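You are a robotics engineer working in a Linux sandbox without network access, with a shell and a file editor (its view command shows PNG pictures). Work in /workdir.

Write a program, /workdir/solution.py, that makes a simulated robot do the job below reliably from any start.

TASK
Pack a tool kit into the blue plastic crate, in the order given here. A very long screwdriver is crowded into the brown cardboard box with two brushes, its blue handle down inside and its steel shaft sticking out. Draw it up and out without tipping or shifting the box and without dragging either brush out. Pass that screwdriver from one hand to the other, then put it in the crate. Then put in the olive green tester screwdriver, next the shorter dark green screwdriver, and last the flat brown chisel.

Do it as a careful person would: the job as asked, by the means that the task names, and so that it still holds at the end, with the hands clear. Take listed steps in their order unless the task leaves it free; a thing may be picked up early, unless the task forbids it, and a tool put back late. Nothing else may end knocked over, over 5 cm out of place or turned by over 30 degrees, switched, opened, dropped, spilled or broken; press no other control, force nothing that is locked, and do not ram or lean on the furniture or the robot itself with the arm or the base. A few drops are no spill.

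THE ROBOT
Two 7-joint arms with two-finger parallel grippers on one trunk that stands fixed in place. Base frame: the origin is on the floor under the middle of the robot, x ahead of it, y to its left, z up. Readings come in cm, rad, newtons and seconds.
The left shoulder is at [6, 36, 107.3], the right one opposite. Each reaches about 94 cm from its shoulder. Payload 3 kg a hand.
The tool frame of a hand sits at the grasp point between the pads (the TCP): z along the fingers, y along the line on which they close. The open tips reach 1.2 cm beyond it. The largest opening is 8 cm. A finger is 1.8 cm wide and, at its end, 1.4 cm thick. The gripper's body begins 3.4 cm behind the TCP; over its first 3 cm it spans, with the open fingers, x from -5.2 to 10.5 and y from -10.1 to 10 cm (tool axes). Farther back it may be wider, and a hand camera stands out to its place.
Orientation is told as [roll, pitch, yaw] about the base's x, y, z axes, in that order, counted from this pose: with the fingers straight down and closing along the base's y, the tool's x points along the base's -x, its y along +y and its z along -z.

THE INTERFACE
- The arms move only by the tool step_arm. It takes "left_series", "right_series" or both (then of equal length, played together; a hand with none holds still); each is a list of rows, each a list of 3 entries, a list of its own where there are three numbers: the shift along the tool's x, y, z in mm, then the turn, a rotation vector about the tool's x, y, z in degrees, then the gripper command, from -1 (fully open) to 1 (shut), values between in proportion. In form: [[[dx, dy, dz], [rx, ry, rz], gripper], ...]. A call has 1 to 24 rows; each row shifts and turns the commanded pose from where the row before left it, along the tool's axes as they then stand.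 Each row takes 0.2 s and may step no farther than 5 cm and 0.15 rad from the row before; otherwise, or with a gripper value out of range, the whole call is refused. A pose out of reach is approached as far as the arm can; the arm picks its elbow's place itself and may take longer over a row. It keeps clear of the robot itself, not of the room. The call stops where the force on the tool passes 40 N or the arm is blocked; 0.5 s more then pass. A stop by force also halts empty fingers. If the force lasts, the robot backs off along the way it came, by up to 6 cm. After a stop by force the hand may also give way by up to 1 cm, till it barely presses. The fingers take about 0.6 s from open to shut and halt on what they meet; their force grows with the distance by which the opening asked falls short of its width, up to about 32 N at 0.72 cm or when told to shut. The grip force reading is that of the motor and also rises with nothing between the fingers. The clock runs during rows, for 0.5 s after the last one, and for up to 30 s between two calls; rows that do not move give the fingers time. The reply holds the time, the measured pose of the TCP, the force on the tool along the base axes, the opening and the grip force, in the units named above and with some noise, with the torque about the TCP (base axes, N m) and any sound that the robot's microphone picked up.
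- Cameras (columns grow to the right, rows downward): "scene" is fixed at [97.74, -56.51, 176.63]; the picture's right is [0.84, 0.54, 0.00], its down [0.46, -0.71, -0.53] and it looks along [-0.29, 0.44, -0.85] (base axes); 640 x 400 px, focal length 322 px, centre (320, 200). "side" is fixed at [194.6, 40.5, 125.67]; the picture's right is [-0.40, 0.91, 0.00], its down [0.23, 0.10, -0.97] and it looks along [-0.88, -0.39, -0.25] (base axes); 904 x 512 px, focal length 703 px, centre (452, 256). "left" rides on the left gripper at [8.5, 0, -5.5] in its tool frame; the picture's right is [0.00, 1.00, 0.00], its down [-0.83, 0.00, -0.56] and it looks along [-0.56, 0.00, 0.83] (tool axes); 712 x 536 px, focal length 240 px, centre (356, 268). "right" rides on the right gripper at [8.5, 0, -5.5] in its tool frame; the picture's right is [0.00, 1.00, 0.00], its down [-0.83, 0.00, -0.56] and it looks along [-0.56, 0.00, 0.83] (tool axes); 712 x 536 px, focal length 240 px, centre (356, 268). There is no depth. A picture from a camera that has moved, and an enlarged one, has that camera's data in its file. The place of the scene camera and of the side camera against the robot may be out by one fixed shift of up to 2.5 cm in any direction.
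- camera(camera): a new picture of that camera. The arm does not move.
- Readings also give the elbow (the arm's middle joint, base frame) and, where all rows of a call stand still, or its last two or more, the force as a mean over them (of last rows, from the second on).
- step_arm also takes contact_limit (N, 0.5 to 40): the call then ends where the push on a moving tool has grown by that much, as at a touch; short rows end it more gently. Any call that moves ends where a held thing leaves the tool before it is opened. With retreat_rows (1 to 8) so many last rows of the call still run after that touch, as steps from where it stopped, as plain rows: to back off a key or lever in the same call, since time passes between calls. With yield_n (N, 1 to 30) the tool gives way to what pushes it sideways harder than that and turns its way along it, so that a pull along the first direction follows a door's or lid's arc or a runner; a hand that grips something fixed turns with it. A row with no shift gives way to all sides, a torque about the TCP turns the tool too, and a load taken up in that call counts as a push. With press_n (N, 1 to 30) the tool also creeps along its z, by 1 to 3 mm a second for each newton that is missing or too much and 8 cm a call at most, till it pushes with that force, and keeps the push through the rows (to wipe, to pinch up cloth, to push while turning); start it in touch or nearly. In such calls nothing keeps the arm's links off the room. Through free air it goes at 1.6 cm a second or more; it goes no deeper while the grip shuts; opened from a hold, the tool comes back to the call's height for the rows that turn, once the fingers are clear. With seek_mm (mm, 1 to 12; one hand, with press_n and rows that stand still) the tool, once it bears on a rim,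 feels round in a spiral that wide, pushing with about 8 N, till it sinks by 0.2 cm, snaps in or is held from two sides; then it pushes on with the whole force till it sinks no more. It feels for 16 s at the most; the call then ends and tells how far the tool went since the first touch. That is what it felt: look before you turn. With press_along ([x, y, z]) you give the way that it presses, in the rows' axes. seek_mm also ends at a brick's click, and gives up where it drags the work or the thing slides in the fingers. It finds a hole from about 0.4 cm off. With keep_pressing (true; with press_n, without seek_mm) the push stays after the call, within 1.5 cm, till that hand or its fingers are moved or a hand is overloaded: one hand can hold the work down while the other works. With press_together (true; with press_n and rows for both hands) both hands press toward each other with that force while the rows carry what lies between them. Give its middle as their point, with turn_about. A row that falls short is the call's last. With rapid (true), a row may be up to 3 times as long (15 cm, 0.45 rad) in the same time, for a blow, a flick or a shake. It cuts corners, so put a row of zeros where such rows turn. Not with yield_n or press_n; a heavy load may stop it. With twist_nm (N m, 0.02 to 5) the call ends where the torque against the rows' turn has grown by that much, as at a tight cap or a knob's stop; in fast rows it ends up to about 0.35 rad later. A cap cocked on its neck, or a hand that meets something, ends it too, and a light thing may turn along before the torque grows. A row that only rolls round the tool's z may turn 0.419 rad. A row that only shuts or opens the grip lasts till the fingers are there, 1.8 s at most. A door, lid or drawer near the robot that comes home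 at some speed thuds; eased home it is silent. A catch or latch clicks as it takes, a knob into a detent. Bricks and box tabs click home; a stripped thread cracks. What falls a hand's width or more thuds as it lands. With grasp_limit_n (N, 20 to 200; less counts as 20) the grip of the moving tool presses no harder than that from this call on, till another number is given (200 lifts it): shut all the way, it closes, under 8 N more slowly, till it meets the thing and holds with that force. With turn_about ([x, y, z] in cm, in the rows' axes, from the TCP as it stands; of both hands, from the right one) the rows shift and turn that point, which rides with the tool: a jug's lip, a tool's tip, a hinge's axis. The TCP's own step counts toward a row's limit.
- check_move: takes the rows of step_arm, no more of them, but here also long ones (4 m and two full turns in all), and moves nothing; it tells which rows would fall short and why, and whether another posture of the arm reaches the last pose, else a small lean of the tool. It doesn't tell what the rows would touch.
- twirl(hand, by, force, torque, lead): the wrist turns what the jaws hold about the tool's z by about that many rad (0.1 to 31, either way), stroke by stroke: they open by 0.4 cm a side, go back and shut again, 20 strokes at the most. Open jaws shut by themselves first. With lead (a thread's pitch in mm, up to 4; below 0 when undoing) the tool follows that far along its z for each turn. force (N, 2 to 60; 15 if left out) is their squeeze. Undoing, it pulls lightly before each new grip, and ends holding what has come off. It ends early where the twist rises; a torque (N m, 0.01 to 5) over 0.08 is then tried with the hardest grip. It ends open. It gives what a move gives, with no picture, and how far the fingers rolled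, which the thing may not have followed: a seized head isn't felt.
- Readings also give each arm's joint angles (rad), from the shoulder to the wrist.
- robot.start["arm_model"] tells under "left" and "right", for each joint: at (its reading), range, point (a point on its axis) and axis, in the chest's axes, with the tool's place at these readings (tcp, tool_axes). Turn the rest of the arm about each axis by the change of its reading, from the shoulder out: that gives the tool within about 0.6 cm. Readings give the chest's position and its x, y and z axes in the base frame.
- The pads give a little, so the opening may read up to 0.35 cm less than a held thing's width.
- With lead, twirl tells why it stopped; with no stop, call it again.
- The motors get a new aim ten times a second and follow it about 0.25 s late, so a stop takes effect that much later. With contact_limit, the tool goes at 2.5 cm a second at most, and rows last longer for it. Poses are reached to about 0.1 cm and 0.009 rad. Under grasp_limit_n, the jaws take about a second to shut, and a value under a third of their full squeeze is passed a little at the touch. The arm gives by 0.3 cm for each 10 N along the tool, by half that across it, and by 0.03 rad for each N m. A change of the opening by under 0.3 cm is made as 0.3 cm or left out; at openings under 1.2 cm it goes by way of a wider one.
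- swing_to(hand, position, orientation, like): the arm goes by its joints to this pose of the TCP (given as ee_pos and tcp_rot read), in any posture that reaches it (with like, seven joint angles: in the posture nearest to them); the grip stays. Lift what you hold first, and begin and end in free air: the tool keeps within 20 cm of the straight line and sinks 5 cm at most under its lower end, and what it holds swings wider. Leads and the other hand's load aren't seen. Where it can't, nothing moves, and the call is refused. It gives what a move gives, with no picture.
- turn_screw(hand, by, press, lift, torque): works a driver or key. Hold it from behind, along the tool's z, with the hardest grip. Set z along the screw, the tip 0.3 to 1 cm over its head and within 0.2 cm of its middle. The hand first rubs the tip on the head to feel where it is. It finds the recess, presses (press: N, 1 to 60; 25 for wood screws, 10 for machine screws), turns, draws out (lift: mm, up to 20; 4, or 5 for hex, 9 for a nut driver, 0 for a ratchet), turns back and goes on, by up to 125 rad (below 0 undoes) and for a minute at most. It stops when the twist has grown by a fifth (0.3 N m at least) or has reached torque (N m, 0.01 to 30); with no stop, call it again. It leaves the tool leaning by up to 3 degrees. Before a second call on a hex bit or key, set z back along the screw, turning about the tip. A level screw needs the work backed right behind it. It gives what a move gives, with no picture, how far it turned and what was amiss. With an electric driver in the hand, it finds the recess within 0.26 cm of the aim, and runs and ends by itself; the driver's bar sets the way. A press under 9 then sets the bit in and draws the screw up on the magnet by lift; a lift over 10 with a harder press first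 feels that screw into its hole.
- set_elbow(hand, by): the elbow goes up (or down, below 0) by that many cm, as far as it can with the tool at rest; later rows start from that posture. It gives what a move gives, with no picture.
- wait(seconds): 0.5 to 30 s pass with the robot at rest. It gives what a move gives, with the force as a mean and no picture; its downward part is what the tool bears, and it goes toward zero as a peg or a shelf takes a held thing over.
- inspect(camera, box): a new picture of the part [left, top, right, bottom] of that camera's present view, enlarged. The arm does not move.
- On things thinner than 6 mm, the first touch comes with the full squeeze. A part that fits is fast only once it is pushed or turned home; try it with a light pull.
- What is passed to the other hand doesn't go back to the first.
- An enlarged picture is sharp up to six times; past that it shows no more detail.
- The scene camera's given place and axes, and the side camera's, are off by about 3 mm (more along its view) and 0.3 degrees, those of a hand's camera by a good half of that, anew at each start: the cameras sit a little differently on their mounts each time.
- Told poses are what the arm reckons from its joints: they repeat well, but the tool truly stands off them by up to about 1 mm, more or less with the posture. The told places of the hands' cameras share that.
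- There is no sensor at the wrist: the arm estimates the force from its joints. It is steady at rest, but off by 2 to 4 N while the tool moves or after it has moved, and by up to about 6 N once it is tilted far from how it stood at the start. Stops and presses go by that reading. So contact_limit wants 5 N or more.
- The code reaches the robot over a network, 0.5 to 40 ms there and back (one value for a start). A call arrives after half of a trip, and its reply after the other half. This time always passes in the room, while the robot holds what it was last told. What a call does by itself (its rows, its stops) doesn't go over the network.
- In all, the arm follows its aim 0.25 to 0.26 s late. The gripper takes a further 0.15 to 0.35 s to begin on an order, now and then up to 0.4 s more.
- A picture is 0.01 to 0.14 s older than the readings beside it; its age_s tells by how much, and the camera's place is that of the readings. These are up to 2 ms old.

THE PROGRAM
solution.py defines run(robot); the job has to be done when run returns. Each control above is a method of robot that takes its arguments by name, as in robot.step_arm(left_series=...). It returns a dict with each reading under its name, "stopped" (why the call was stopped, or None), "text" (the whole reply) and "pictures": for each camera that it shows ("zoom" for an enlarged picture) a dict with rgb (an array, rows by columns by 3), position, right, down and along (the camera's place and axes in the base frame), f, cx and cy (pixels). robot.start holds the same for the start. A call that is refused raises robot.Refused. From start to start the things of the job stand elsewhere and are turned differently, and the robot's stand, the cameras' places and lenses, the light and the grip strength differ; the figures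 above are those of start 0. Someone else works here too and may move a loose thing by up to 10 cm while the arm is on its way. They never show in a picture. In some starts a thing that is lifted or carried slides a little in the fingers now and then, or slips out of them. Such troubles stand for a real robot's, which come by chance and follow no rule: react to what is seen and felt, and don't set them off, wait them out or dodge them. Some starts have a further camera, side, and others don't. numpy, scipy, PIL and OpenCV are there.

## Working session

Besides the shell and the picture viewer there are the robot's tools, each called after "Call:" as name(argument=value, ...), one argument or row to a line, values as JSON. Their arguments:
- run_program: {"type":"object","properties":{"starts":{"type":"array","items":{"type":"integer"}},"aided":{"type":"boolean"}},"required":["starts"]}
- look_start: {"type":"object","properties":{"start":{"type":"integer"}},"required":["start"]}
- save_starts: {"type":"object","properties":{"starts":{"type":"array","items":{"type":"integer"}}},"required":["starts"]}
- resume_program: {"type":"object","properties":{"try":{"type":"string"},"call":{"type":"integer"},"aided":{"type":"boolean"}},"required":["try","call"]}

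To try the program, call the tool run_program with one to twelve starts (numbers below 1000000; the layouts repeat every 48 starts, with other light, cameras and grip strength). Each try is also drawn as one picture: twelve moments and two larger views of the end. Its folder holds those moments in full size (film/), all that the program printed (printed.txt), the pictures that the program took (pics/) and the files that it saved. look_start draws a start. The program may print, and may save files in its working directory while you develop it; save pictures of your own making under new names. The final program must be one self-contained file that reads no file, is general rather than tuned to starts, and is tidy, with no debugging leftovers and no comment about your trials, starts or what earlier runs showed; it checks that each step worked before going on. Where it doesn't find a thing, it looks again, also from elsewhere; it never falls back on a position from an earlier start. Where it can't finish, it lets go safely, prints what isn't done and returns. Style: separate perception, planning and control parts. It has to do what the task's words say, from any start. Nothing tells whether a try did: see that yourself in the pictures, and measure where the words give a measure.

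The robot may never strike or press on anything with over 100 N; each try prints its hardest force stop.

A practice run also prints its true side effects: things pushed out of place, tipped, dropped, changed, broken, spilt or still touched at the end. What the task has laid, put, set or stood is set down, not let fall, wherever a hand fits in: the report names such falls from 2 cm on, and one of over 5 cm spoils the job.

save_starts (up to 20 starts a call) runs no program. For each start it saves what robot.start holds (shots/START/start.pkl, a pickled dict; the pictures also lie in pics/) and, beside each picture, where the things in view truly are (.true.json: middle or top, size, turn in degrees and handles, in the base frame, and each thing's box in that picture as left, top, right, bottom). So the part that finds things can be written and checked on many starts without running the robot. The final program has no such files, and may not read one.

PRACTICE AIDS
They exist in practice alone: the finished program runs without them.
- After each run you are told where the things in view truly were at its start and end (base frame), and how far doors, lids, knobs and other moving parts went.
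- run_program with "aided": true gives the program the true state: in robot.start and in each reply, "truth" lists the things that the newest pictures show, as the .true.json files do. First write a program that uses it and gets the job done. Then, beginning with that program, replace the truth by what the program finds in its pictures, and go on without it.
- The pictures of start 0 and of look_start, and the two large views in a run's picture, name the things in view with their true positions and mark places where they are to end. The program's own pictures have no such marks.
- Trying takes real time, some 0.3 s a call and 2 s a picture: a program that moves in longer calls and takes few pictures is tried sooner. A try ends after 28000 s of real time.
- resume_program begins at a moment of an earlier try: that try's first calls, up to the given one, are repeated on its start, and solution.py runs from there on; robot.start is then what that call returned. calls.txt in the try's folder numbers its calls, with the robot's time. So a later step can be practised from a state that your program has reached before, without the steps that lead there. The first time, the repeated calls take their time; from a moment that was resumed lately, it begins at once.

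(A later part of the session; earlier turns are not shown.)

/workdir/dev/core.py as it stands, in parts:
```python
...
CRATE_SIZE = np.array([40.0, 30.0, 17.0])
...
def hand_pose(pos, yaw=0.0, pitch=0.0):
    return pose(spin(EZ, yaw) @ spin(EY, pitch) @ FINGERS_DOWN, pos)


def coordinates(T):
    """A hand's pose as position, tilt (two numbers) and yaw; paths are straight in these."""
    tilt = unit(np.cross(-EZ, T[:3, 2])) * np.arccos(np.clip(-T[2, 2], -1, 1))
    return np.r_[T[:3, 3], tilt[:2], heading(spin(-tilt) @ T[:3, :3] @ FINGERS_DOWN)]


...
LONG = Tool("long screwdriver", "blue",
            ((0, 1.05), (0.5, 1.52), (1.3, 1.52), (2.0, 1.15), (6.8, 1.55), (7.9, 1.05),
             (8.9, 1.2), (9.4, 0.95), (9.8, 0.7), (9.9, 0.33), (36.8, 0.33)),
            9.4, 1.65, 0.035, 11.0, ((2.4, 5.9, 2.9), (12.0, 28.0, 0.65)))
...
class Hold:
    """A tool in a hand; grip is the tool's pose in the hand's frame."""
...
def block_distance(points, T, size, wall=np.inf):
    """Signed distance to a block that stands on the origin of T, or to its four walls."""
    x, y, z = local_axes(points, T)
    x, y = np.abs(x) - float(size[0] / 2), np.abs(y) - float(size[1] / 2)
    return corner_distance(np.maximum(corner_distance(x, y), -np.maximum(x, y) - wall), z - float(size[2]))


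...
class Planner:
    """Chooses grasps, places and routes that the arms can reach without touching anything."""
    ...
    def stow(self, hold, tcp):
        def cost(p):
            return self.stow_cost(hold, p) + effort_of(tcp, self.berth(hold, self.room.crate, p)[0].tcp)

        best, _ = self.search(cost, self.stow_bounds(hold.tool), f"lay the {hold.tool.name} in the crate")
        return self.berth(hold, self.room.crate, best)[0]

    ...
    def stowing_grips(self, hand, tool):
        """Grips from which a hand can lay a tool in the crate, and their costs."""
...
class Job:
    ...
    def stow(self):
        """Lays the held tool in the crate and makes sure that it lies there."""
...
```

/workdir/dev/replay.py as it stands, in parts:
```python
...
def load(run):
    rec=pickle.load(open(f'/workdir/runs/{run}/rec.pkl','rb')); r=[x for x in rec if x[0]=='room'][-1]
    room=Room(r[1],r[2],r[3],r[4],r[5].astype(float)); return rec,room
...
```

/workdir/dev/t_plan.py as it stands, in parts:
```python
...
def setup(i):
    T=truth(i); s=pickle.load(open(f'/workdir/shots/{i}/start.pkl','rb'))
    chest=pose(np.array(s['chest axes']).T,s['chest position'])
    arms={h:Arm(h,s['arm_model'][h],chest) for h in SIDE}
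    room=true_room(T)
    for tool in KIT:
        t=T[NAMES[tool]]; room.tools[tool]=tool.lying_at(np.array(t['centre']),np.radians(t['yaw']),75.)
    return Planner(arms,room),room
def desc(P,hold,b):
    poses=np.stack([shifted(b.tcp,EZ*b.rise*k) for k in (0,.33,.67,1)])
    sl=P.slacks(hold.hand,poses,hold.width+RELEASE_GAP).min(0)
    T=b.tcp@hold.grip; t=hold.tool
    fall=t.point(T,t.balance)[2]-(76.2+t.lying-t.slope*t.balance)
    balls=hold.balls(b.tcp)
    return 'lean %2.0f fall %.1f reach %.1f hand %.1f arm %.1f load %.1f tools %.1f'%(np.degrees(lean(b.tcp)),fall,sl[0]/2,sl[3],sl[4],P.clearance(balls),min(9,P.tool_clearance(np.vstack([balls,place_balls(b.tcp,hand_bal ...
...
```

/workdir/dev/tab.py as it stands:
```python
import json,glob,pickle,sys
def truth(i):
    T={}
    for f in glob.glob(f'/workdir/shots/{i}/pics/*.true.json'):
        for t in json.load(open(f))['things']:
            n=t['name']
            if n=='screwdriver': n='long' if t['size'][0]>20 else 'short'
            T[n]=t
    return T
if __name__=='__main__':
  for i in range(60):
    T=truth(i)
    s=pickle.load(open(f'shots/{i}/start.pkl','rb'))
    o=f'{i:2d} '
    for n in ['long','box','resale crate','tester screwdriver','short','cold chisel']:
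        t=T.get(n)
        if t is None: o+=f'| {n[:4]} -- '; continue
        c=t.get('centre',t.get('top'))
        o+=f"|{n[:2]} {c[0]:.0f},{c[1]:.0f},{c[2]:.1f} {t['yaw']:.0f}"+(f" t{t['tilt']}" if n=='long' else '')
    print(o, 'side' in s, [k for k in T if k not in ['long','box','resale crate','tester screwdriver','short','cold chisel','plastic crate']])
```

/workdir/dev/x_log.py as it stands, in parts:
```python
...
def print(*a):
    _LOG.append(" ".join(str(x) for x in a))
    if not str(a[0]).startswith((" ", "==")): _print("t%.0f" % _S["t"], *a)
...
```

```bash
cd /workdir; cat src/c_planning.py
```

```text
# =============================================================================
# Planning
# =============================================================================

LEAST_SLACK = 0.25
SKIM = 0.1
STAND_OFF = 11.0
LIFT = 3.5
RELEASE_GAP = 1.6
SWING = 0.2
NUDGE_GAP = 0.9


def patch(centre, half):
    """The corners of a level patch round a point."""
    return corners(centre - np.r_[half, 0], centre + np.r_[half, 0])


def least(balls, distances):
    return (distances - balls[..., 3]).min(-1)


def separation(a, b):
    """The least gap between two sets of balls."""
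    a, b = a.astype(np.float32), b.astype(np.float32)
    squares = dot(a[..., :3], a[..., :3]) + np.swapaxes(dot(b[..., :3], b[..., :3]), -1, -2)
    squares -= 2 * a[..., :3] @ np.swapaxes(b[..., :3], -1, -2)
    return (np.sqrt(np.abs(squares)) - a[..., 3:] - b[..., None, :, 3]).min((-1, -2))


def backed(T, by):
    """A hand's pose drawn back along its fingers."""
    return shifted(T, -T[..., :3, 2] * by)


def lean(T):
    return np.arccos(np.clip(-T[..., 2, 2], -1, 1))


def effort_of(start, goals):
    """A small cost for how far a hand has to go and to turn."""
    cosine = ((start[:3, :3] * goals[..., :3, :3]).sum((-1, -2)) - 1) / 2
    return 0.015 * np.linalg.norm(goals[..., :3, 3] - start[:3, 3], axis=-1) + 0.3 * np.arccos(np.clip(cosine, -1, 1))


def strain(*slacks):
    """A cost for each row of slacks that grows as one runs out; over 100 once one has."""
    slacks = np.column_stack(slacks)
    short = np.maximum(LEAST_SLACK - slacks, 0)
    return (3 * np.exp(-np.maximum(slacks, 0) / 0.6) + 10 * short).sum(1) + 100 * short.any(1)


def optimise(cost, bounds, rng, effort=1.0):
    """The cheapest parameters that a random search within the bounds finds, and their cost."""
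    low, high = np.array(bounds, float).T

    def costs(rows):
        return np.concatenate([cost(part.T) for part in np.array_split(rows, 1 + len(rows) // 300)])

    pool = rng.uniform(low, high, (int(1500 * effort), len(low)))
    price = costs(pool)
    for spread, lines in ((0.15, 40), (0.1, 28), (0.07, 20), (0.05, 14), (0.03, 10), (0.03, 6), (0.015, 4), (0.008, 3)):
        kept = np.argsort(price)[:int(lines * effort + 0.5)]
        steps = rng.normal(0, spread, (len(kept), 400 // lines, len(low))) * (high - low)
        steps *= rng.random(steps.shape) < 0.6
        steps[:, 0] = 0
        tried = np.clip(pool[kept, None] + steps, low, high)
        prices = costs(tried.reshape(-1, len(low))).reshape(len(kept), -1)
        pool, price = tried[np.arange(len(kept)), prices.argmin(1)], prices.min(1)
    return pool[price.argmin()], price.min()


def cheapest_path(lengths, least_strains, strain_of, most_checks=250):
    """The cheapest chain of legs from point 0 to point 1, or None. The true strain of a leg,
    strain_of(i, j), is worked out only once the leg looks worth taking."""
    prices, known = lengths + least_strains + 0.3, np.zeros(lengths.shape, bool)
    while True:
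        usable = (prices < 100) & (known | (known.sum() < 2 * most_checks))
        following = csgraph.dijkstra(prices * usable, indices=1, return_predecessors=True)[1]
        if following[0] < 0:
            return None
        path = [0]
        while path[-1] != 1:
            path.append(following[path[-1]])
        unknown = [(i, j) for i, j in zip(path, path[1:]) if not known[i, j]]
        if not unknown:
            return path
        for i, j in unknown:
            prices[i, j] = prices[j, i] = lengths[i, j] + strain_of(i, j)
            known[i, j] = known[j, i] = True


def square_grip(s, flip, pitch):
    """The pose of a tool in a hand that holds it at s, pitched about the line of closing."""
    rot = spin(EY, pitch) @ spin(EZ, np.pi * (flip > 0)) @ FINGERS_DOWN
    return inverse(pose(rot, np.multiply.outer(s, EX)))


@dataclass
class Pick:
    """A way to take a lying tool: the place along it, and the hand's flip, pitch and skew."""
    hand: str
    tool: Tool
    way: np.ndarray
    relay: bool = False     # whether the tool is only to be laid where it can be taken better

    @property
    def opening(self):
        width, skew = self.tool.grip_near(self.way[0])[1], np.abs(self.way[3])
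        return np.minimum((width + 2 * PAD_HALF_WIDTH * np.sin(skew)) / np.cos(skew) + 2.6, FULL_OPENING)

    def grasp(self, T, floor):
        """The hand's pose on the tool that lies at T, and the hold that it gives."""
        s, flip, pitch, skew = self.way
        s = self.tool.grip_near(s)[0]
        rot = spin(EY, pitch) @ spin(EZ, np.pi * (flip > 0)) @ FINGERS_DOWN
        pos = self.tool.point(T, s)
        pos[..., 2] = floor + SKIM + fingertip_depth(rot, 0)
        grip = inverse(pose(spin(EZ, heading(T)) @ rot, pos)) @ T
        return pose(spin(EZ, heading(T) + skew) @ rot, pos), Hold(self.hand, self.tool, grip)

    def aim(self, T, floor):
        return self.grasp(T, floor)[0]


@dataclass
class Nudge:
    """A way to push a lying tool with one open finger: the place along it (beyond it for its ends),
    the side, the push's veer and length, and the hand's yaw, pitch and roll."""
    hand: str
    tool: Tool
    way: np.ndarray
    opening = FULL_OPENING

    def stroke(self, T, floor):
        """The hand's pose beside the tool that lies at T, the point that it pushes, and the push."""
        place, side, veer, length, yaw, pitch, roll = self.way
        s = np.clip(place, 0, self.tool.length)
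        endwise = s != place
        inward = np.where(endwise, np.pi * (place > s), -np.copysign(np.pi / 2, side))
        normal, way = (spin(EZ, heading(T) + inward + turn)[..., 0] for turn in (0, veer))
        point = self.tool.point(T, s)
        finger = (point - normal * (PAD_HALF_WIDTH + ~endwise * self.tool.radius(s))[..., None] - NUDGE_GAP * way
                  + spin(EZ, heading(T))[:, 1] * (0.35 * side * endwise)[..., None])
        rot = spin(EZ, heading(T) + yaw) @ spin(EY, pitch) @ spin(EX, roll) @ FINGERS_DOWN
        pos = finger + rot[..., 1] * np.copysign((FULL_OPENING + PAD_THICKNESS) / 2, rot[..., 2, 1:2]) - 0.6 * rot[..., 2]
        pos[..., 2] = floor + SKIM + fingertip_depth(rot, FULL_OPENING)
        return pose(rot, pos), point, way * (length * np.where(endwise, 0.6, 1) + NUDGE_GAP)[..., None]

    def aim(self, T, floor):
        return self.stroke(T, floor)[0]


@dataclass
class Draw:
    """A way to draw a standing tool out of the box: the place along it, the hand's flip, pitch and roll
    round it, and the two turns about its butt that free it from the rim."""
    hand: str
    tool: Tool
    way: np.ndarray
    opening = 4.5

    def stages(self, T, height):
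        """The hand's poses with the tool as it stands at T, freed, and drawn up to a height; and the hold."""
        s, flip, pitch, roll, *turns = self.way
        hold = Hold(self.hand, self.tool, square_grip(s, flip, pitch))
        freed = T @ pose(spin(np.stack([0 * roll, *turns], -1)))
        drawn = shifted(freed, freed[..., :3, 0] * (height - T[2, 3]) / freed[..., 2, :1])
        in_tool = pose(spin(EX, roll)) @ inverse(hold.grip)
        return np.stack([stage @ in_tool for stage in (T, freed, drawn)]), hold


@dataclass
class Berth:
    """Where a hand lets go of a tool, how far above that it comes in, and the gap left under it."""
    tcp: np.ndarray
    rise: float
    gap: float


class Planner:
    """Chooses grasps, places and routes that the arms can reach without touching anything."""

    def __init__(self, arms, room, mishaps=()):
        self.arms, self.room, self.mishaps = arms, room, mishaps
        self.rng = np.random.default_rng(0)

    def search(self, cost, bounds, what):
        for effort in (1.0, 3.0):
            best, price = optimise(cost, bounds, self.rng, effort)
            if price < 100:
                return best, price
        raise Setback(f"there is no clear way to {what}")

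    def wariness(self, tcp):
        """A cost for poses that are like those at which a hand was held up."""
        return sum(6 * np.exp(-effort_of(T, tcp) / 0.12) for T in self.mishaps)

    def clearance(self, balls):
        return least(balls, self.room.distance(balls[..., :3]))

    def tool_clearance(self, balls, but):
        return least(balls, self.room.tool_distance(balls[..., :3], but))

    def headroom(self, balls):
        return least(balls, balls[..., 2] - self.room.floor(balls[..., :3]))

    def slacks(self, hand, poses, opening):
        """What a hand has to spare at each of the poses: in reach, in roll, in the wrist,
        between hand or arm and what stands about, and between palm and bench."""
        arm, limits = self.arms[hand].posture(poses)
        body = place_balls(poses, hand_balls(opening))
        free = [self.clearance(body), self.clearance(arm), self.headroom(body[..., FINGERS:, :]) - 0.6]
        return np.concatenate([limits, np.stack(free, -1)], -1)

    # ---- picking up ---------------------------------------------------------

    def pick_bounds(self, tool):
        return [(tool.grips[0][0], tool.grips[-1][1]), (-1, 1), (-0.75, 0.75), (-0.9, 0.9)]

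    def pick_cost(self, pick, T):
        tcp, hold = pick.grasp(T, self.room.floor(pick.tool.point(T)))
        poses = np.stack([tcp, shifted(tcp, EZ * LIFT), backed(tcp, STAND_OFF * 0.6), backed(tcp, STAND_OFF)])
        body = place_balls(tcp, hand_balls(pick.opening))
        squared = self.clearance(hold.balls(tcp)) + max(1.5 - self.clearance(place_balls(T, pick.tool.balls())), 0)
        cost = strain(self.slacks(pick.hand, poses, pick.opening).min(0), self.tool_clearance(body, pick.tool),
                      self.tool_clearance(body[:, FINGERS:], None), np.maximum(squared, LEAST_SLACK))
        skew = np.abs(pick.way[3])
        cost += 1.5 * lean(tcp) ** 2 + 0.45 * skew * hold.lever + 8 * skew ** 2 + pick.tool.imbalance(hold.place)
        return cost + self.wariness(tcp), hold

    def adapt(self, plan, expected, seen):
        """The pose of the tool for a pick or a nudge to aim at: the seen one, or one a little toward
        the expected one if that keeps the hand clear. None if the plan no longer suits."""
        tool, single = plan.tool, replace(plan, way=plan.way[:, None])
        floor = self.room.floor(tool.point(seen))
        distance, angle = gap(plan.aim(seen, floor), plan.aim(expected, floor))
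        shift, turn = tool.point(expected) - tool.point(seen), wrap(heading(expected) - heading(seen))
        for share in (0, 0.35, 0.7, 1):
            T = tool.lying_at(tool.point(seen) + share * shift, heading(seen) + share * turn, floor)
            cost = self.pick_cost(single, T)[0] if isinstance(plan, Pick) else self.nudge_cost(single, T)
            if cost[0] < 100 and distance < 2.0 and angle < 0.25 and share * distance < 0.6:
                return T
        return None

    def pick(self, hand, tool, T, bounds=(), sequel=lambda hold, rest: 0.0):
        """The best way to take a tool, counting the cost of what the hold is then used for."""
        def cost(p):
            price, hold = self.pick_cost(Pick(hand, tool, p[:4]), T)
            return price + sequel(hold, p[4:])

        best, price = self.search(cost, self.pick_bounds(tool) + list(bounds), f"take the {tool.name}")
        return Pick(hand, tool, best[:4]), price

    # ---- drawing a tool out of the box --------------------------------------

    def drawing_height(self):
        """The height at which a tool's butt is clear of the box and of what sticks out of it."""
        return self.room.box_contents()[:, 2].max(initial=self.room.level + BOX_SIZE[2]) + 3

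    def draw(self, hand, tool, T, bounds, sequel):
        """The best way to draw a tool out, with the widest passage for its handle between rim and brushes."""
        def cost(p):
            poses, hold = Draw(hand, tool, p[:6]).stages(T, height)
            passage = tool.point(poses[1] @ hold.grip, np.arange(tool.handle, tool.length - 8)[:, None])
            free = np.minimum(room.clutter_distance(passage), block_distance(passage, room.box, BOX_SIZE, BOX_WALL))
            poses = np.stack([*poses, backed(poses[0], STAND_OFF / 2), backed(poses[0], STAND_OFF)])
            price = strain(self.slacks(hand, poses, Draw.opening).min(0),
                           self.tool_clearance(place_balls(poses[[0, 3]], HAND[FINGERS:]), None).min(0))
            price += 8 * np.exp(tool.radius(tool.handle / 2) - free.min(0)) + 20 * (p[4] ** 2 + p[5] ** 2)
            return price + 0.2 * tool.imbalance(p[0]) + self.wariness(poses[1]) + sequel(hold, p[6:])

        room, height = self.room, self.drawing_height()
        ways = [tool.grips[-1][:2], (-1, 1), (-0.75, 0.75), (-np.pi, np.pi), (-0.3, 0.3), (-0.3, 0.3)]
        return Draw(hand, tool, self.search(cost, ways + list(bounds), f"draw the {tool.name} out")[0][:6])

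    # ---- pushing a tool out into the open -----------------------------------

    def openness(self, points, tool):
        """How much room a hand has round points of a tool."""
        return np.minimum(np.minimum(self.room.distance(points + 3 * EZ), 3 * self.room.tool_distance(points, tool)), 11)

    def nudge_cost(self, nudge, T):
        tool = nudge.tool
        start, point, push = nudge.stroke(T, self.room.floor(tool.point(T)))
        poses = np.stack([backed(start, STAND_OFF), backed(start, 4), start, shifted(start, push),
                          backed(shifted(start, push), STAND_OFF)])
        bodies = place_balls(poses, hand_balls(nudge.opening))
        lying, pushed = (place_balls(place, tool.balls()) for place in (T, shifted(T[None].repeat(len(push), 0), push)))
        gain = self.openness(point + push, tool) - self.openness(point, tool)
        cost = strain(self.slacks(nudge.hand, poses, nudge.opening).min(0) + (0, 0, 0, 0, 0, 0.3),
                      self.tool_clearance(bodies, tool).min(0), self.tool_clearance(bodies[:3], None).min(0),
                      self.clearance(pushed) - min(self.clearance(lying), 0), self.tool_clearance(pushed, tool) + 0.5,
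                      self.room.inland(pushed).min(-1) / 2 - 0.5, gain - 0.5)
        return cost + 0.5 * lean(start) ** 2 + nudge.way[2] ** 2 + 0.1 * nudge.way[3] - 0.8 * gain + self.wariness(start)

    def nudge(self, hands, tool, T):
        """The best way to push a tool to where a hand has more room for it."""
        bounds = [(-tool.length / 3, tool.length * 4 / 3), (-1, 1), (-0.6, 0.6), (2, 7), (-np.pi, np.pi),
                  (-0.9, 0.9), (-0.4, 0.4)]
        found = [(*optimise(lambda p: self.nudge_cost(Nudge(hand, tool, p), T), bounds, self.rng, 4.0), hand)
                 for hand in hands]
        way, price, hand = min(found, key=lambda option: option[1])
        if price > 90:
            raise Setback(f"there is no clear way to take the {tool.name} or to push it")
        return Nudge(hand, tool, way)

    # ---- setting down -------------------------------------------------------

    def berth(self, hold, frame, p):
        """The berth for a place (x, y in a frame), heading, roll, dip and gap; and the tool's fall."""
        x, y, yaw, roll, dip, gap_left = p
        tool, gap_left = hold.tool, np.maximum(gap_left, 0)
        rot = spin(EZ, yaw) @ spin(EY, tool.slope + dip) @ spin(EX, roll)
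        rot = frame[:3, :3] @ rot @ np.swapaxes(hold.grip[..., :3, :3], -1, -2)
        balls = hold.balls(pose(rot))
        depth = np.maximum(-least(balls, balls[..., 2]), fingertip_depth(rot, hold.width + RELEASE_GAP))
        pos = frame[:3, 3] + np.multiply.outer(x, frame[:3, 0]) + np.multiply.outer(y, frame[:3, 1])
        floor = self.room.floor(pos)
        pos[..., 2] = floor + depth + gap_left
        tcp = pose(rot, pos)
        fall = tool.point(tcp @ hold.grip, tool.balance)[..., 2] - (floor + tool.lying - tool.slope * tool.balance)
        rise = np.where(self.room.in_crate(pos), CRATE_SIZE[2] - CRATE_FLOOR + 2 - gap_left, LIFT) + SWING * hold.lever
        return Berth(tcp, rise, gap_left), fall

    def berth_cost(self, hold, berth, fall, p):
        poses = np.stack([shifted(berth.tcp, np.multiply.outer(berth.rise * k, EZ)) for k in (0, 0.33, 0.67, 1)])
        opening = hold.width + RELEASE_GAP
        low = np.concatenate([place_balls(berth.tcp, hand_balls(opening)), hold.balls(berth.tcp)], -2)
        cost = strain(self.slacks(hold.hand, poses, opening).min(0), 0.8 * self.tool_clearance(low, hold.tool) + 0.1,
                      4.3 - fall)
        tilt = 0.4 * lean(berth.tcp) ** 2 + (6 if hold.tool.flat else 1.5) * p[3] ** 2 + 3 * p[4] ** 2
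        cost += tilt + self.wariness(berth.tcp)
        return cost + 0.5 * np.maximum(fall, 0) ** 2 + 3 * np.maximum(fall - 1.5, 0) + 0.5 * (berth.gap > 0)

    def stow_bounds(self, tool):
        x, y = CRATE_SIZE[:2] / 2 - CRATE_WALL - 3
        roll, dip = 0.3 if tool.flat else 0.6, 4.0 / tool.length
        return [(-x, x), (-y, y), (-np.pi, np.pi), (-roll, roll), (-dip, dip), (-4, 3)]

    def stow_cost(self, hold, p):
        berth, fall = self.berth(hold, self.room.crate, p)
        balls = place_balls(inverse(self.room.crate), hold.balls(berth.tcp))
        inside = CRATE_SIZE[:2] / 2 - CRATE_WALL - np.abs(balls[..., :2]) - balls[..., 3:]
        return self.berth_cost(hold, berth, fall, p) + strain(inside.min(-2))

    def stow(self, hold, tcp):
        def cost(p):
            return self.stow_cost(hold, p) + effort_of(tcp, self.berth(hold, self.room.crate, p)[0].tcp)

        best, _ = self.search(cost, self.stow_bounds(hold.tool), f"lay the {hold.tool.name} in the crate")
        return self.berth(hold, self.room.crate, best)[0]

    def rest_bounds(self, tool):
        return [(45, 85), (-30, 30), (-np.pi, np.pi), (-0.1, 0.1), (-0.05, 0.05), (0, 0)]

    def rest_cost(self, hold, p, taker):
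        """The cost of laying a tool on the bench for a hand to take it up again from above."""
        berth, fall = self.berth(hold, pose(), p)
        balls, T = hold.balls(berth.tcp), berth.tcp @ hold.grip
        again = [self.slacks(taker, hand_pose(hold.tool.point(T, hold.tool.balance) + EZ, heading(T) + turn), 5.0)
                 for turn in (0, np.pi)]
        open_bench = strain(self.room.inland(balls).min(-1) / 4 - 0.5, self.clearance(balls) / 3,
                            self.tool_clearance(balls, hold.tool) / 2, np.where(self.room.in_crate(T[..., :3, 3]), -9, 9))
        return self.berth_cost(hold, berth, fall, p) + open_bench + np.minimum(*(strain(s) for s in again))

    def rest(self, hold, tcp, taker):
        def cost(p):
            return self.rest_cost(hold, p, taker) + effort_of(tcp, self.berth(hold, pose(), p)[0].tcp)

        best, _ = self.search(cost, self.rest_bounds(hold.tool), f"lay the {hold.tool.name} on the bench")
        return self.berth(hold, pose(), best)[0]

    # ---- passing from hand to hand ------------------------------------------

    MEETING_BOUNDS = [(45, 80), (-22, 22), (6, 26), (-np.pi, np.pi), (-0.9, 0.9), (-0.9, 0.9), (0, 1)]

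    def stowing_grips(self, hand, tool):
        """Grips from which a hand can lay a tool in the crate, and their costs."""
        def grip(p):
            return square_grip(*p[:3])

        def cost(p):
            return self.stow_cost(Hold(hand, tool, grip(p)), p[3:]) + 0.5 * p[2] ** 2 + 1.5 * tool.imbalance(p[0])

        for effort in (1.0, 3.0):
            found = [optimise(cost, [stretch[:2], (flip, flip), (-0.6, 0.6)] + self.stow_bounds(tool), self.rng, effort)
                     for stretch in tool.grips for flip in (-1, 1)]
            found = [(grip(p), price) for p, price in found if price < 100]
            if found:
                return tuple(np.array(column) for column in zip(*found))
        raise Setback(f"there is no clear way to lay the {tool.name} in the crate")

    def meeting(self, hold, grips, p):
        """The poses of giver and taker, the taker's hold and its cost, for a place (x, y, height),
        a heading, the two hands' rolls about the tool and a choice among the taker's grips."""
        x, y, height, yaw, giver_roll, taker_roll, choice = p
        choice = np.minimum(choice * len(grips[0]), len(grips[0]) - 1).astype(int)
        taken = Hold(OTHER[hold.hand], hold.tool, grips[0][choice])
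        T = pose(spin(EZ, yaw), np.stack([x, y, self.room.level + height], -1)) @ pose(pos=-hold.tool.balance * EX)
        giver, taker = (T @ pose(spin(EX, roll)) @ inverse(h.grip) for roll, h in ((giver_roll, hold), (taker_roll, taken)))
        return giver, taker, taken, grips[1][choice]

    def meeting_cost(self, hold, grips, p):
        giver, taker, taken, cost = self.meeting(hold, grips, p)
        hands, arms = [], []
        for h, tcp in ((hold, giver), (taken, taker)):
            poses = np.stack([tcp, backed(tcp, STAND_OFF)])
            hands.append(place_balls(poses, hand_balls(h.width + 3.5)))
            arms.append(self.arms[h.hand].posture(poses)[0])
            cost = cost + strain(self.slacks(h.hand, poses, h.width + 3.5).min(0) - (0.5, 0, 0.5, 1, 1, 3))
            cost = cost + 0.3 * lean(tcp) ** 2
        bodies = [np.concatenate([hand[..., FINGERS::2, :], arm], -2) for hand, arm in zip(hands, arms)]
        apart = [separation(a, b) for k in (0, 1) for a, b in ((arms[k][0], bodies[1 - k][0]), (bodies[k][1], bodies[1 - k][0]))]
        uncrossed = SIDE[taken.hand] * (backed(taker, 20) - backed(giver, 20))[:, 1, 3]
        balls = hold.balls(giver, SWING)
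        cost += strain(separation(hands[0][0], hands[1][0]) / 1.5 - 0.7, np.min(apart, 0) / 2 - 1.5, uncrossed / 8 - 0.5,
                       self.clearance(balls) / 2 - 0.5, self.room.inland(balls).min(-1) / 4,
                       np.where(self.room.in_crate(balls[..., :3]).any(-1), -9, 9))
        return cost + 0.04 * p[2] + 1.0 * np.cos(p[4] - p[5]) ** 2

    def meet(self, hold, grips, tcp):
        """Where the hands meet: the giver's pose, the taker's, and the hold that the taker gets."""
        def cost(p):
            return self.meeting_cost(hold, grips, p) + effort_of(tcp, self.meeting(hold, grips, p)[0])

        best, _ = self.search(cost, self.MEETING_BOUNDS, f"pass the {hold.tool.name}")
        return self.meeting(hold, grips, best)[:3]

    # ---- looking ------------------------------------------------------------

    def viewpoint(self, hand, now, points, other, flaw):
        """A pose from which a hand's camera has the points in view, and its cost.
        flaw(eye, lines) is the caller's cost for places of the camera and its lines of sight."""
        def cost(tcp):
            eye = carry(tcp, CAMERA_PLACE[None])
            lines = np.linspace(points, eye, 24)[1:]
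            body = np.concatenate([place_balls(tcp, HAND[::8]), self.arms[hand].posture(tcp)[0]], -2)
            price = strain(self.slacks(hand, tcp, FULL_OPENING) - (2.5, 0, 1, 3, 3, 6), separation(body, other[::4]) / 3 - 4)
            price += 20 * (1 - dot(unit(points.mean(0) - eye[:, 0]), tcp[:, :3, :3] @ CAMERA_AIM)[:, 0])
            price += 3 * np.exp(-np.maximum(self.room.distance(lines).min(0), 0) / 1.5).mean(-1)
            return price + flaw(eye[:, 0], lines) + effort_of(now, tcp)

        heights = self.room.level + np.array([14, 48])
        bounds = [(38, 90), (-55, 55), heights, (-np.pi, np.pi), (-1.0, 0.6)]
        best, price = self.search(lambda p: cost(hand_pose(p[:3].T, p[3], p[4])), bounds, "look")
        staying = cost(now[None])[0] - 1.0
        return (now, staying) if staying < price else (hand_pose(best[:3], *best[3:]), price)

    def overlook(self, hand, now, target, other, earlier):
        """A pose that looks down on a place from elsewhere than the earlier eyes did, and its cost."""
        def flaw(eye, _):
            repeats = sum(4 * np.exp(-np.linalg.norm(eye - seen, axis=1) / 12) for seen in earlier)
            return repeats + 6 * (1 + unit(target - eye)[:, 2]) + (np.linalg.norm(target - eye, axis=1) / 20 - 2) ** 2

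        return self.viewpoint(hand, now, patch(target, (4, 4))[::2], other, flaw)

    def search_places(self, last_seen):
        """Places at which to look for a tool: where it was last seen, then all over the bench."""
        places = np.column_stack(combinations((58.0, 84.0), np.arange(-44.0, 45, 22)))
        places = np.vstack([self.room.crate[:2, 3], places[self.room.inland(places) > -5]])
        centre = (60, 0) if last_seen is None else last_seen[:2]
        places = sorted(places, key=lambda place: np.linalg.norm(place - centre))
        return [np.r_[place, self.room.level] for place in [centre] * 2 + places * 2]

    def side_view(self, now, hold, tcp, other):
        """A pose from which the free hand sees the held tool from the side."""
        points = hold.tool.point(tcp @ hold.grip, np.linspace(0, hold.tool.length, 7))

        def flaw(eye, lines):
            rays = points.mean(0) - eye
            hidden = block_distance(lines, backed(tcp, 30), np.array([7, 21, 26.6])).min(0) < 0.5
            return (4 * hidden.mean(-1) + 4 * (1 - np.abs(unit(rays) @ tcp[:3, 1])) ** 2
                    + (np.linalg.norm(rays, axis=1) / 50 - 0.9) ** 2)

        return self.viewpoint(OTHER[hold.hand], now, points, other, flaw)[0]

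    # ---- routes -------------------------------------------------------------

    def route_slacks(self, hand, poses, opening, hold, other):
        body = place_balls(poses, hand_balls(opening))
        if hold:
            body = np.concatenate([body, hold.balls(poses, SWING)], -2)
        everything = np.concatenate([body, self.arms[hand].posture(poses)[0]], -2)
        free = [self.clearance(body) - 1.0, self.headroom(body) - 1.0, body[..., 0].min(-1) - 22,
                self.tool_clearance(body, hold and hold.tool) - 0.5, separation(everything, other) - 2.0]
        return np.concatenate([self.slacks(hand, poses, opening), np.stack(free, -1)], -1)

    def hazard(self, hold, poses):
        """How badly a tool would land if it fell: far, by a wall or near the bench's edge."""
        points = hold.tool.point(poses @ hold.grip, np.linspace(0, hold.tool.length, 5)[:, None])
        height = points[..., 2].mean(0) - self.room.level
        points[..., 2] = self.room.level + 2
        crowded = np.exp(-np.maximum(self.room.distance(points), 0) / 5).mean(0)
        return 0.04 * height + 1.5 * crowded + 2 * np.exp(-np.maximum(self.room.inland(points[1]), 0) / 5)

    def way_points(self, a, b, count):
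        """The two ends of a route, places above them, and places strewn about between them."""
        heights = np.arange(min(a[2], b[2]), max(a[2], b[2], self.room.level + 45), 3.0)
        above = [np.r_[c[:2], z, c[3:]] for c in (a, b) for z in (*heights, a[2], b[2]) if z > c[2] + 1]
        shares = np.clip(self.rng.uniform(-0.4, 1.4, (count, 2)), 0, 1)
        strewn = a + (b - a) * np.repeat(shares, 3, axis=1)
        strewn[:, :2] += self.rng.normal(0, 10, (count, 2)) * (self.rng.random((count, 1)) < 0.7)
        strewn[:, 2] = self.rng.choice(heights, count)
        return np.vstack([a, b, *above, strewn])

    def blocked_legs(self, poses):
        """For each pair of poses, whether the straight way between them leads the palm into something."""
        palms = backed(poses, 7)[:, :3, 3].astype(np.float32)
        return self.room.distance(np.linspace(palms[:, None], palms, 16)[1:-1]).min(0) < 2.8

    def route(self, hand, start, goal, opening, hold, other):
        """Poses that lead a hand, with what it holds, to a goal and keep it clear of all."""
        def roll_to_spare(end):
            return min(self.arms[hand].posture(from_coordinates(np.linspace(a, end, 90)))[1][:, 1].min(), 0)

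        def slacks(c):
            nearness = np.clip(1.3 - np.linalg.norm(c[:, :3] - [[a[:3]], [b[:3]]], axis=-1) / 10, 0, 1)
            return (self.route_slacks(hand, from_coordinates(c), opening, hold, other)
                    + (nearness[..., None] * allowance[:, None]).max(0))

        def leg_strain(i, j):
            return strain(slacks(np.linspace(points[i], points[j], int(sizes[i, j] / 2.5) + 2)).min(0)[None])[0]

        a, b = coordinates(start), coordinates(goal)
        turn = wrap(b[5] - a[5])
        b = max((np.r_[b[:5], a[5] + t] for t in (turn, turn - np.copysign(2 * np.pi, turn))), key=roll_to_spare)
        allowance = np.maximum(0.6 - self.route_slacks(hand, np.stack([start, goal]), opening, hold, other), 0)
        for count in (150, 0, 60):
            points = self.way_points(a, b, count)
            crowding = strain(slacks(points))
            points, crowding = points[crowding < 100], crowding[crowding < 100]
            poses = from_coordinates(points)
            sizes = leg_size(points[:, None], points) @ (1, max(hold.lever, 12) if hold else 12)
            rates = 0.02 + 0.04 * (self.hazard(hold, poses) if hold else 0 * crowding)
            path = cheapest_path(0.3 + sizes * (rates[:, None] + rates) / 2,
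                                 np.maximum(crowding[:, None], crowding) + 100 * self.blocked_legs(poses), leg_strain)
            if path:
                break
        else:
            raise Setback(f"there is no clear route for the {hand} hand")
        return [from_coordinates(c) for p, q in zip(points[path], points[path[1:]])
                for c in np.linspace(p, q, int(abs(q[5] - p[5]) / 2.2) + 2)[1:]]
```

```bash
cd /workdir; cat dev/t_plan.py | head -50; cat > dev/t_31.py <<'E'
import sys; from replay import *
import pickle
rec,room=load(sys.argv[1])
st=pickle.load(open('/workdir/shots/0/start.pkl','rb'))
print(st.keys())
import matplotlib
E
sed -n 1,167p src/d_control.py
```

```text
import sys,time,pickle
sys.path.insert(0,'/workdir/dev')
from core import *
from tab import truth
from t_perc import true_room,NAMES
np.set_printoptions(precision=2,suppress=True,linewidth=200)
def setup(i):
    T=truth(i); s=pickle.load(open(f'/workdir/shots/{i}/start.pkl','rb'))
    chest=pose(np.array(s['chest axes']).T,s['chest position'])
    arms={h:Arm(h,s['arm_model'][h],chest) for h in SIDE}
    room=true_room(T)
    for tool in KIT:
        t=T[NAMES[tool]]; room.tools[tool]=tool.lying_at(np.array(t['centre']),np.radians(t['yaw']),75.)
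    return Planner(arms,room),room
def desc(P,hold,b):
    poses=np.stack([shifted(b.tcp,EZ*b.rise*k) for k in (0,.33,.67,1)])
    sl=P.slacks(hold.hand,poses,hold.width+RELEASE_GAP).min(0)
    T=b.tcp@hold.grip; t=hold.tool
    fall=t.point(T,t.balance)[2]-(76.2+t.lying-t.slope*t.balance)
    balls=hold.balls(b.tcp)
    return 'lean %2.0f fall %.1f reach %.1f hand %.1f arm %.1f load %.1f tools %.1f'%(np.degrees(lean(b.tcp)),fall,sl[0]/2,sl[3],sl[4],P.clearance(balls),min(9,P.tool_clearance(np.vstack([balls,place_balls(b.tcp,hand_balls(hold.width+RELEASE_GAP))]),t)))
def lay(room,hold,b):
    T=b.tcp@hold.grip; room.tools[hold.tool]=hold.tool.lying_at(hold.tool.point(T),heading(T),room.floor(hold.tool.point(T)))
if __name__=='__main__':
  for i in map(int,sys.argv[1:]):
    P,room=setup(i); t0=time.time()
    try:
        grips=P.stowing_grips('left',LONG); t1=time.time()
        pick,price=P.pick('right',LONG,room.tools[LONG],P.MEETING_BOUNDS,lambda h,p:P.meeting_cost(h,grips,p)); t2=time.time()
        tcp,hold=pick.grasp(room.tools[LONG],75.)
        g,t,taken=P.meet(hold,grips,tcp); t3=time.time()
        b=P.stow(taken,t); t4=time.time()
        print(i,'grips',grips[1],'pick',pick.way,'%.1f'%price,'take %.1f'%taken.place,'g',coordinates(g),'t',coordinates(t),'times %.0f %.0f %.0f %.0f'%(t1-t0,t2-t1,t3-t2,t4-t3))
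        print('   long ',desc(P,taken,b)); lay(room,taken,b)
        for tool in KIT[1:]:
            t0=time.time()
            try: pick,price=P.pick('left',tool,room.tools[tool],P.stow_bounds(tool),P.stow_cost)
            except Setback: price=999
            tag='direct %.1f'%price
            if price>8:
                try:
                    pk,pr=P.pick('right',tool,room.tools[tool],P.rest_bounds(tool),lambda h,p:P.rest_cost(h,p,'left'))
                    tag+=' relay %.1f'%pr
                    if pr+3<price:
                        tcp,hold=pk.grasp(room.tools[tool],75.); b=P.rest(hold,tcp,'left'); lay(room,hold,b)
                        pick,price=P.pick('left',tool,room.tools[tool],P.stow_bounds(tool),P.stow_cost); tag+=' then %.1f'%price
                except Setback as e:
                    if price==999: raise
            tcp,hold=pick.grasp(room.tools[tool],75.); b=P.stow(hold,tcp)
            print('  ',tool.name[:5],desc(P,hold,b),tag,pick.way,'%.0fs'%(time.time()-t0)); lay(room,hold,b)


# =============================================================================
# Control
# =============================================================================

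class Rig:
    """Moves the arms, works the grippers and takes pictures; keeps the newest readings."""
    MOST_ROWS = 24
    TOUCH = 7.0

    def __init__(self, robot):
        self.robot, self.reading = robot, robot.start
        chest = pose(np.array(robot.start["chest axes"]).T, robot.start["chest position"])
        self.arms = {hand: Arm(hand, robot.start["arm_model"][hand], chest) for hand in SIDE}
        self.asked = {hand: FULL_OPENING for hand in SIDE}
        self.mishaps = []
        self.casts = dict.fromkeys((*SIDE, "scene"), 0.0)
        self.casts = {camera: colour_cast(self.view(camera, robot.start)) for camera in self.casts}
        self.first_views = {camera: self.view(camera, robot.start) for camera in self.casts}
        self.first_poses = {hand: self.tcp(hand) for hand in SIDE}

    def tcp(self, hand):
        rot = Rotation.from_euler("xyz", self.reading[hand + "_tcp_rot"]).as_matrix()
        return pose(rot @ FINGERS_DOWN, self.reading[hand + "_ee_pos"])

    def opening(self, hand):
        return self.reading[hand + "_gripper_width"]

    def body(self, hand):
        return self.arms[hand].body(self.tcp(hand), self.opening(hand))

    def view(self, camera, reply):
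        """A camera's picture in a reply, with the robot masked out."""
        pictures = reply["pictures"]
        view = View(pictures["zoom" if "zoom" in pictures else camera], self.casts[camera])
        for hand in SIDE:
            if hand == camera:
                view.blank_hand(self.tcp(hand), self.opening(hand))
            else:
                view.blank_balls(view.clear, self.body(hand) + (0, 0, 0, 0 if camera in SIDE else 2))
        return view

    def look(self, camera):
        return self.view(camera, self.robot.camera(camera=camera))

    def look_closely(self, hand, points):
        """A view from a hand's camera, enlarged to show the given points."""
        first, since = self.first_views[hand], self.first_poses[hand] @ inverse(self.tcp(hand))
        size = np.array(first.size)
        pixels = np.clip(first.project(carry(since, points)), 0, size)
        extent = size * np.clip((np.ptp(pixels, axis=0) / size).max(), 0.17, 0.95)
        corner = np.clip((pixels.min(0) + pixels.max(0) - extent) / 2, 0, size - extent)
        box = np.r_[corner, corner + extent].astype(int).tolist()
        return self.view(hand, self.robot.inspect(camera=hand, box=box))

    def rows(self, hand, poses):
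        """The rows that lead a hand from the first of the poses through the others."""
        steps = inverse(poses[:-1]) @ poses[1:]
        turns = Rotation.from_matrix(steps[:, :3, :3]).as_rotvec(degrees=True)
        grip = 1 - 2 * self.asked[hand] / FULL_OPENING
        return [[(10 * step[:3, 3]).tolist(), turn.tolist(), grip] for step, turn in zip(steps, turns)]

    def leg(self, hand, goal):
        """Coordinates of the hand as it stands and of a goal, less than a half turn apart."""
        start, goal = coordinates(self.tcp(hand)), coordinates(goal)
        goal[5] = start[5] + wrap(goal[5] - start[5])
        return start, goal

    def command(self, control, **arguments):
        """Calls a control of the robot and tells why it was stopped, if it was."""
        try:
            self.reading = control(**arguments)
        except self.robot.Refused as refusal:
            raise Setback(f"a move was refused: {refusal}") from refusal
        return self.reading["stopped"]

    def send(self, series, **limits):
        return self.command(self.robot.step_arm, **{hand + "_series": rows for hand, rows in series.items()}, **limits)

    def stray(self, hand):
        """How far an elbow is from where the arm's model has it."""
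        return np.linalg.norm(self.body(hand)[Arm.ELBOW, :3] - self.reading[hand + "_elbow"])

    def lift_elbow(self, hand):
        if self.stray(hand) > 6:
            with suppress(Setback):
                self.command(self.robot.set_elbow, hand=hand, by=30)

    def unwind(self, hand):
        """Rolls a hand to the middle of its last joint's range."""
        model = self.robot.start["arm_model"][hand]
        way = np.sign(np.dot(model["axis"][6], model["tool_axes"][2]))
        by = way * (np.mean(model["range"][6]) - self.reading[hand + "_joint angles"][6])
        self.glide({hand: self.tcp(hand) @ pose(spin(EZ, by))})

    def resume_posture(self, hand):
        """Takes an arm by its joints to the kind of posture that it started in; the hand ends where it is."""
        like = [*self.robot.start[hand + "_joint angles"][:6], self.reading[hand + "_joint angles"][6]]
        self.command(self.robot.swing_to, hand=hand, position=self.reading[hand + "_ee_pos"],
                     orientation=self.reading[hand + "_tcp_rot"], like=like)

    def glide(self, goals, pace=1.0):
        """Takes one hand or both straight to their goals, easing in and out."""
        while True:
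            legs = {hand: self.leg(hand, goal) for hand, goal in goals.items()}
            need = max(np.max(leg_size(*leg) / (3.0, 0.095)) for leg in legs.values()) / pace + 1
            parts = int(np.ceil(need / self.MOST_ROWS))
            t = np.linspace(0, 1, int(np.ceil(need / parts)) + 1)[:, None]
            poses = {hand: from_coordinates(a + (b - a) * t * t * (3 - 2 * t) / parts) for hand, (a, b) in legs.items()}
            stopped = self.send({hand: self.rows(hand, poses[hand]) for hand in goals})
            if stopped:
                raise Setback(f"a move was stopped: {stopped}")
            for hand in goals:
                distance, angle = gap(self.tcp(hand), poses[hand][-1])
                if distance > 1.5 or angle > 0.12:
                    raise Setback(f"the {hand} hand fell short")
            if parts == 1:
                return

    def feel(self, hand, goal, step=0.5):
        """Takes a hand slowly toward a goal; tells why it stopped on the way, if it did."""
        a, b = self.leg(hand, goal)
        count = np.clip(np.ceil(np.max(leg_size(a, b) / (step, 0.05))), 1, self.MOST_ROWS)
        poses = from_coordinates(np.linspace(a, b, int(count) + 1))
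        opening = self.opening(hand)
        stopped = self.send({hand: self.rows(hand, poses)}, contact_limit=self.TOUCH)
        if self.opening(hand) < 0.75 * opening and not self.asked[hand]:
            raise Setback(f"the {hand} hand lost what it held")
        return stopped

    def creep(self, hand, goal, tolerance=0.25):
        """Takes a hand slowly to a goal and tells whether it got there. A touch that holds it up
        twice running, farther from the goal than the tolerance, is a setback."""
        for _ in range(4):
            before = gap(self.tcp(hand), goal)[0]
            stopped = self.feel(hand, goal)
            left = gap(self.tcp(hand), goal)[0]
            if left < (0.25 if stopped else 0.5):
                return True
            if before - left < 0.5:
                break
        if left > tolerance:
            self.mishaps.append(goal)
            raise Setback(f"the {hand} hand was held up {left:.1f} cm short")
        return False

    def touch_down(self, hand, goal, early=0.0):
        """Brings a hand down to where it should touch; tells how much higher it did, or None."""
        if self.creep(hand, shifted(goal, 0.9 * EZ), early) and not self.feel(hand, shifted(goal, -1.5 * EZ), 0.1):
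            return None
        return self.tcp(hand)[2, 3] - goal[2, 3]

    def pinch(self, hand, width, tolerance):
        """Shuts the fingers on a thing of a known width. They stop short at first, so as not to
        squeeze something thinner; if the width is wrong, they open again and that is a setback."""
        opening = self.asked[hand]
        for stage in (max(width - 0.8, 0), 0):
            self.grip(hand, stage)
            found = self.opening(hand)
            if not -0.45 < found - width < tolerance + 2 * (stage > 0):
                self.grip(hand, opening)
                raise Setback(f"the {hand} hand closed to {found:.1f} cm, not to {width:.1f} cm")

    def grip(self, hand, opening):
        self.asked[hand] = float(np.clip(opening, 0, FULL_OPENING))
        self.send({hand: self.rows(hand, np.array([self.tcp(hand)] * 2))})
```

View /workdir/runs/034_start31/film.png

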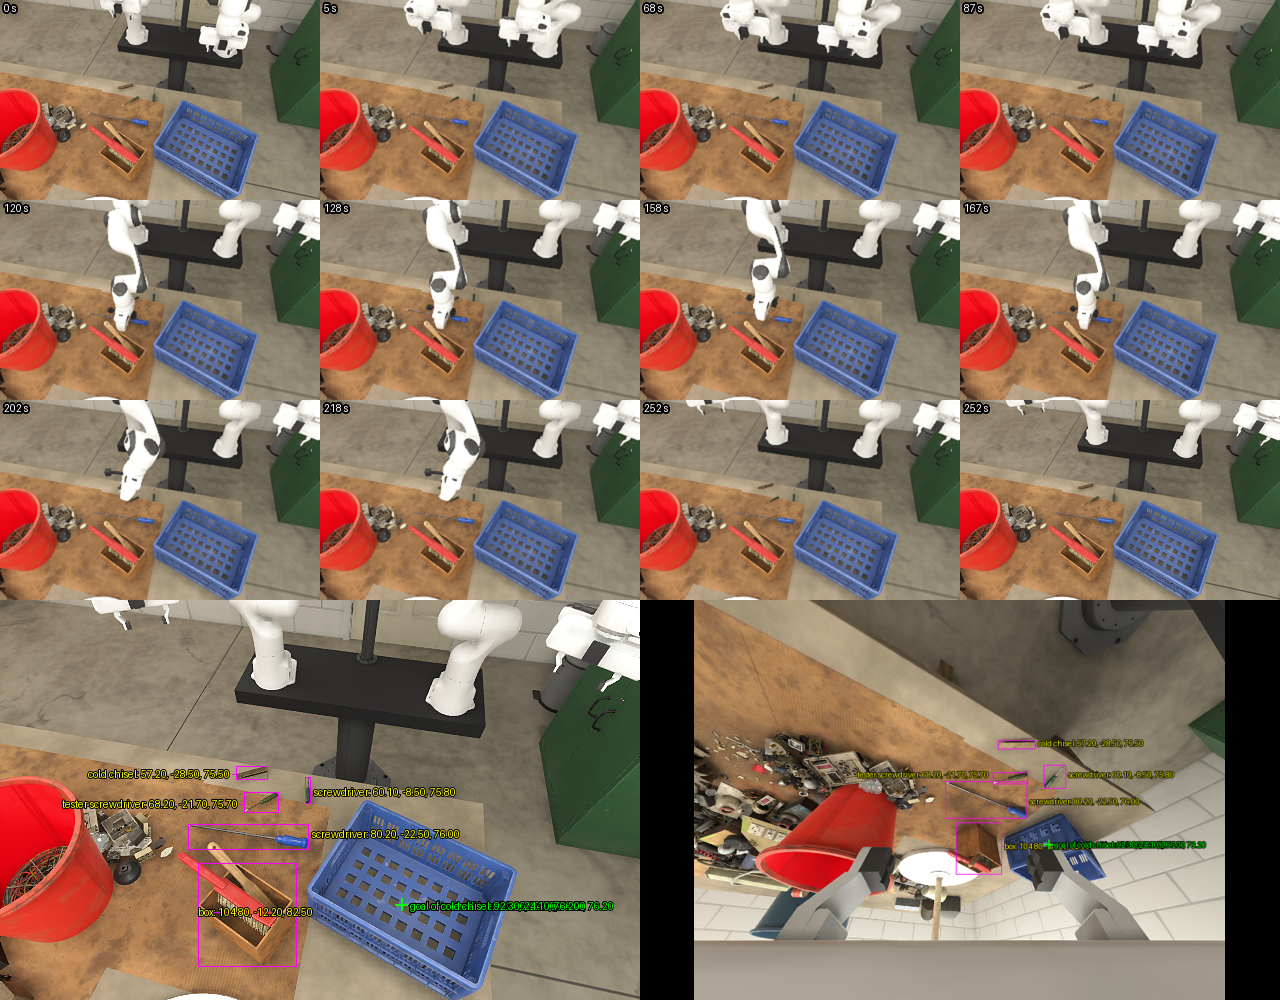

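```bash
cd /workdir; cat > dev/t_31.py <<'E'
import sys,time; from replay import *
from t_plan import setup,desc
rec,room=load(sys.argv[1])
P0,room0=setup(int(sys.argv[2]))
print('crate seen',room.crate[:3,3],'true',room0.crate[:3,3])
c=room.clutter; d=block_distance(c,room.crate,CRATE_SIZE)
print('clutter near crate',[(r,(d<r).sum()) for r in (0,1,3,6,10)])
near=c[d<10]
if len(near): print(near.min(0),near.max(0))
for name,rm in (('seen',room),('true',room0)):
    P=Planner(P0.arms,rm)
    for k in range(4):
        t0=time.time()
        try:
            g=P.stowing_grips('left',LONG); print(name,g[1],[round(float(Hold('left',LONG,x).place),1) for x in g[0]],'%.1fs'%(time.time()-t0))
            h=Hold('left',LONG,g[0][g[1].argmin()]); b=P.stow(h,hand_pose((60,20,110))); print('    ',desc(P,h,b),coordinates(b.tcp))
        except Setback as e: print(name,e)
E
dev/py dev/t_31.py 034_start31 31
```

```text
crate seen [92.72 24.34 74.8 ] true [92.3 24.1 75. ]
clutter near crate [(0, np.int64(0)), (1, np.int64(0)), (3, np.int64(48)), (6, np.int64(148)), (10, np.int64(148))]
[100.8  -4.2  75. ] [102.6  -1.2  89.4]
seen [21.89] [17.4] 6.0s
seen there is no clear way to lay the long screwdriver in the crate
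seen there is no clear way to lay the long screwdriver in the crate
seen there is no clear way to lay the long screwdriver in the crate
seen there is no clear way to lay the long screwdriver in the crate
true [19.96] [16.8] 5.1s
true there is no clear way to lay the long screwdriver in the crate
true there is no clear way to lay the long screwdriver in the crate
true [23.62] [17.4] 5.4s
     lean 21 fall 3.4 reach 0.3 hand 0.3 arm 0.3 load 0.4 tools 9.0 [91.82 23.73 81.31 -0.04 -0.37 -2.62]
true [19.51 15.83] [18.8, 18.7] 5.7s
     lean 22 fall 3.5 reach 0.4 hand 0.3 arm 0.6 load 0.4 tools 9.0 [91.23 21.32 81.42 -0.17 -0.34  0.58]
```

```bash
cd /workdir; grep -H "plan lay the long screwdriver in the crate" runs/0{17,28,34}_*/log.txt | sed 's/plan lay the long screwdriver in the crate//; s/runs.//; s/.log.txt//' | awk '{print}' | sort -t'[' -k1,1 | awk '{c=$(NF-1); if (c>5) print}'; grep -H "in the crate \[" runs/0{17,28,34}_*/log.txt | grep -v long | sed 's/plan lay the//; s/runs.//; s/.log.txt//' | awk '{c=$(NF-1); if (c>5) print}'
```

```text
017_start75:   [-10.92   3.34  -0.34   0.17  -0.11  -1.71] cost 5.7 0.3s
017_start79:   [-2.28  0.2   2.41  0.3  -0.06  2.53] cost 17.8 0.4s
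017_start79:   [-2.57  0.2   0.74 -0.3  -0.11  2.11] cost 18.1 1.2s
028_start21:   [12.44 -1.01 -2.8   0.1   0.06 -0.02] cost 5.4 0.4s
028_start51:   [-12.2   -4.77   0.42  -0.39  -0.03  -3.12] cost 5.1 0.4s
028_start51:   [-12.65  -1.85   0.38  -0.37   0.02  -1.21] cost 5.5 0.5s
034_start28:   [-4.28  1.86 -0.61 -0.15 -0.1  -2.01] cost 5.5 0.6s
034_start33:   [10.66  6.14 -2.62 -0.45  0.02 -2.94] cost 7.2 0.5s
017_start53:   short screwdriver in the crate [-7.81  3.75  0.69 -0.09 -0.07  1.22] cost 6.0 0.3s
017_start53:   chisel in the crate [-11.98   4.12  -0.4    0.28  -0.3   -3.55] cost 6.9 0.3s
017_start75:   short screwdriver in the crate [-9.14 -1.56  3.01  0.16  0.2   1.22] cost 7.7 0.3s
017_start75:   short screwdriver in the crate [-10.31  -1.42   3.1    0.19   0.31  -0.5 ] cost 5.7 0.2s
017_start75:   chisel in the crate [-10.06  -1.49   0.12  -0.07  -0.04   1.42] cost 6.2 0.3s
028_start21:   chisel in the crate [ 6.07  3.86 -2.54 -0.23  0.3  -0.87] cost 5.7 0.5s
028_start51:   short screwdriver in the crate [-8.84  1.38 -2.96  0.09  0.21  1.14] cost 7.3 0.5s
028_start51:   chisel in the crate [-9.13  1.35  2.97 -0.08  0.01  1.56] cost 6.6 0.3s
034_start33:   chisel in the crate [ 7.39 -1.81 -0.23 -0.07  0.33 -3.52] cost 5.3 0.3s
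```

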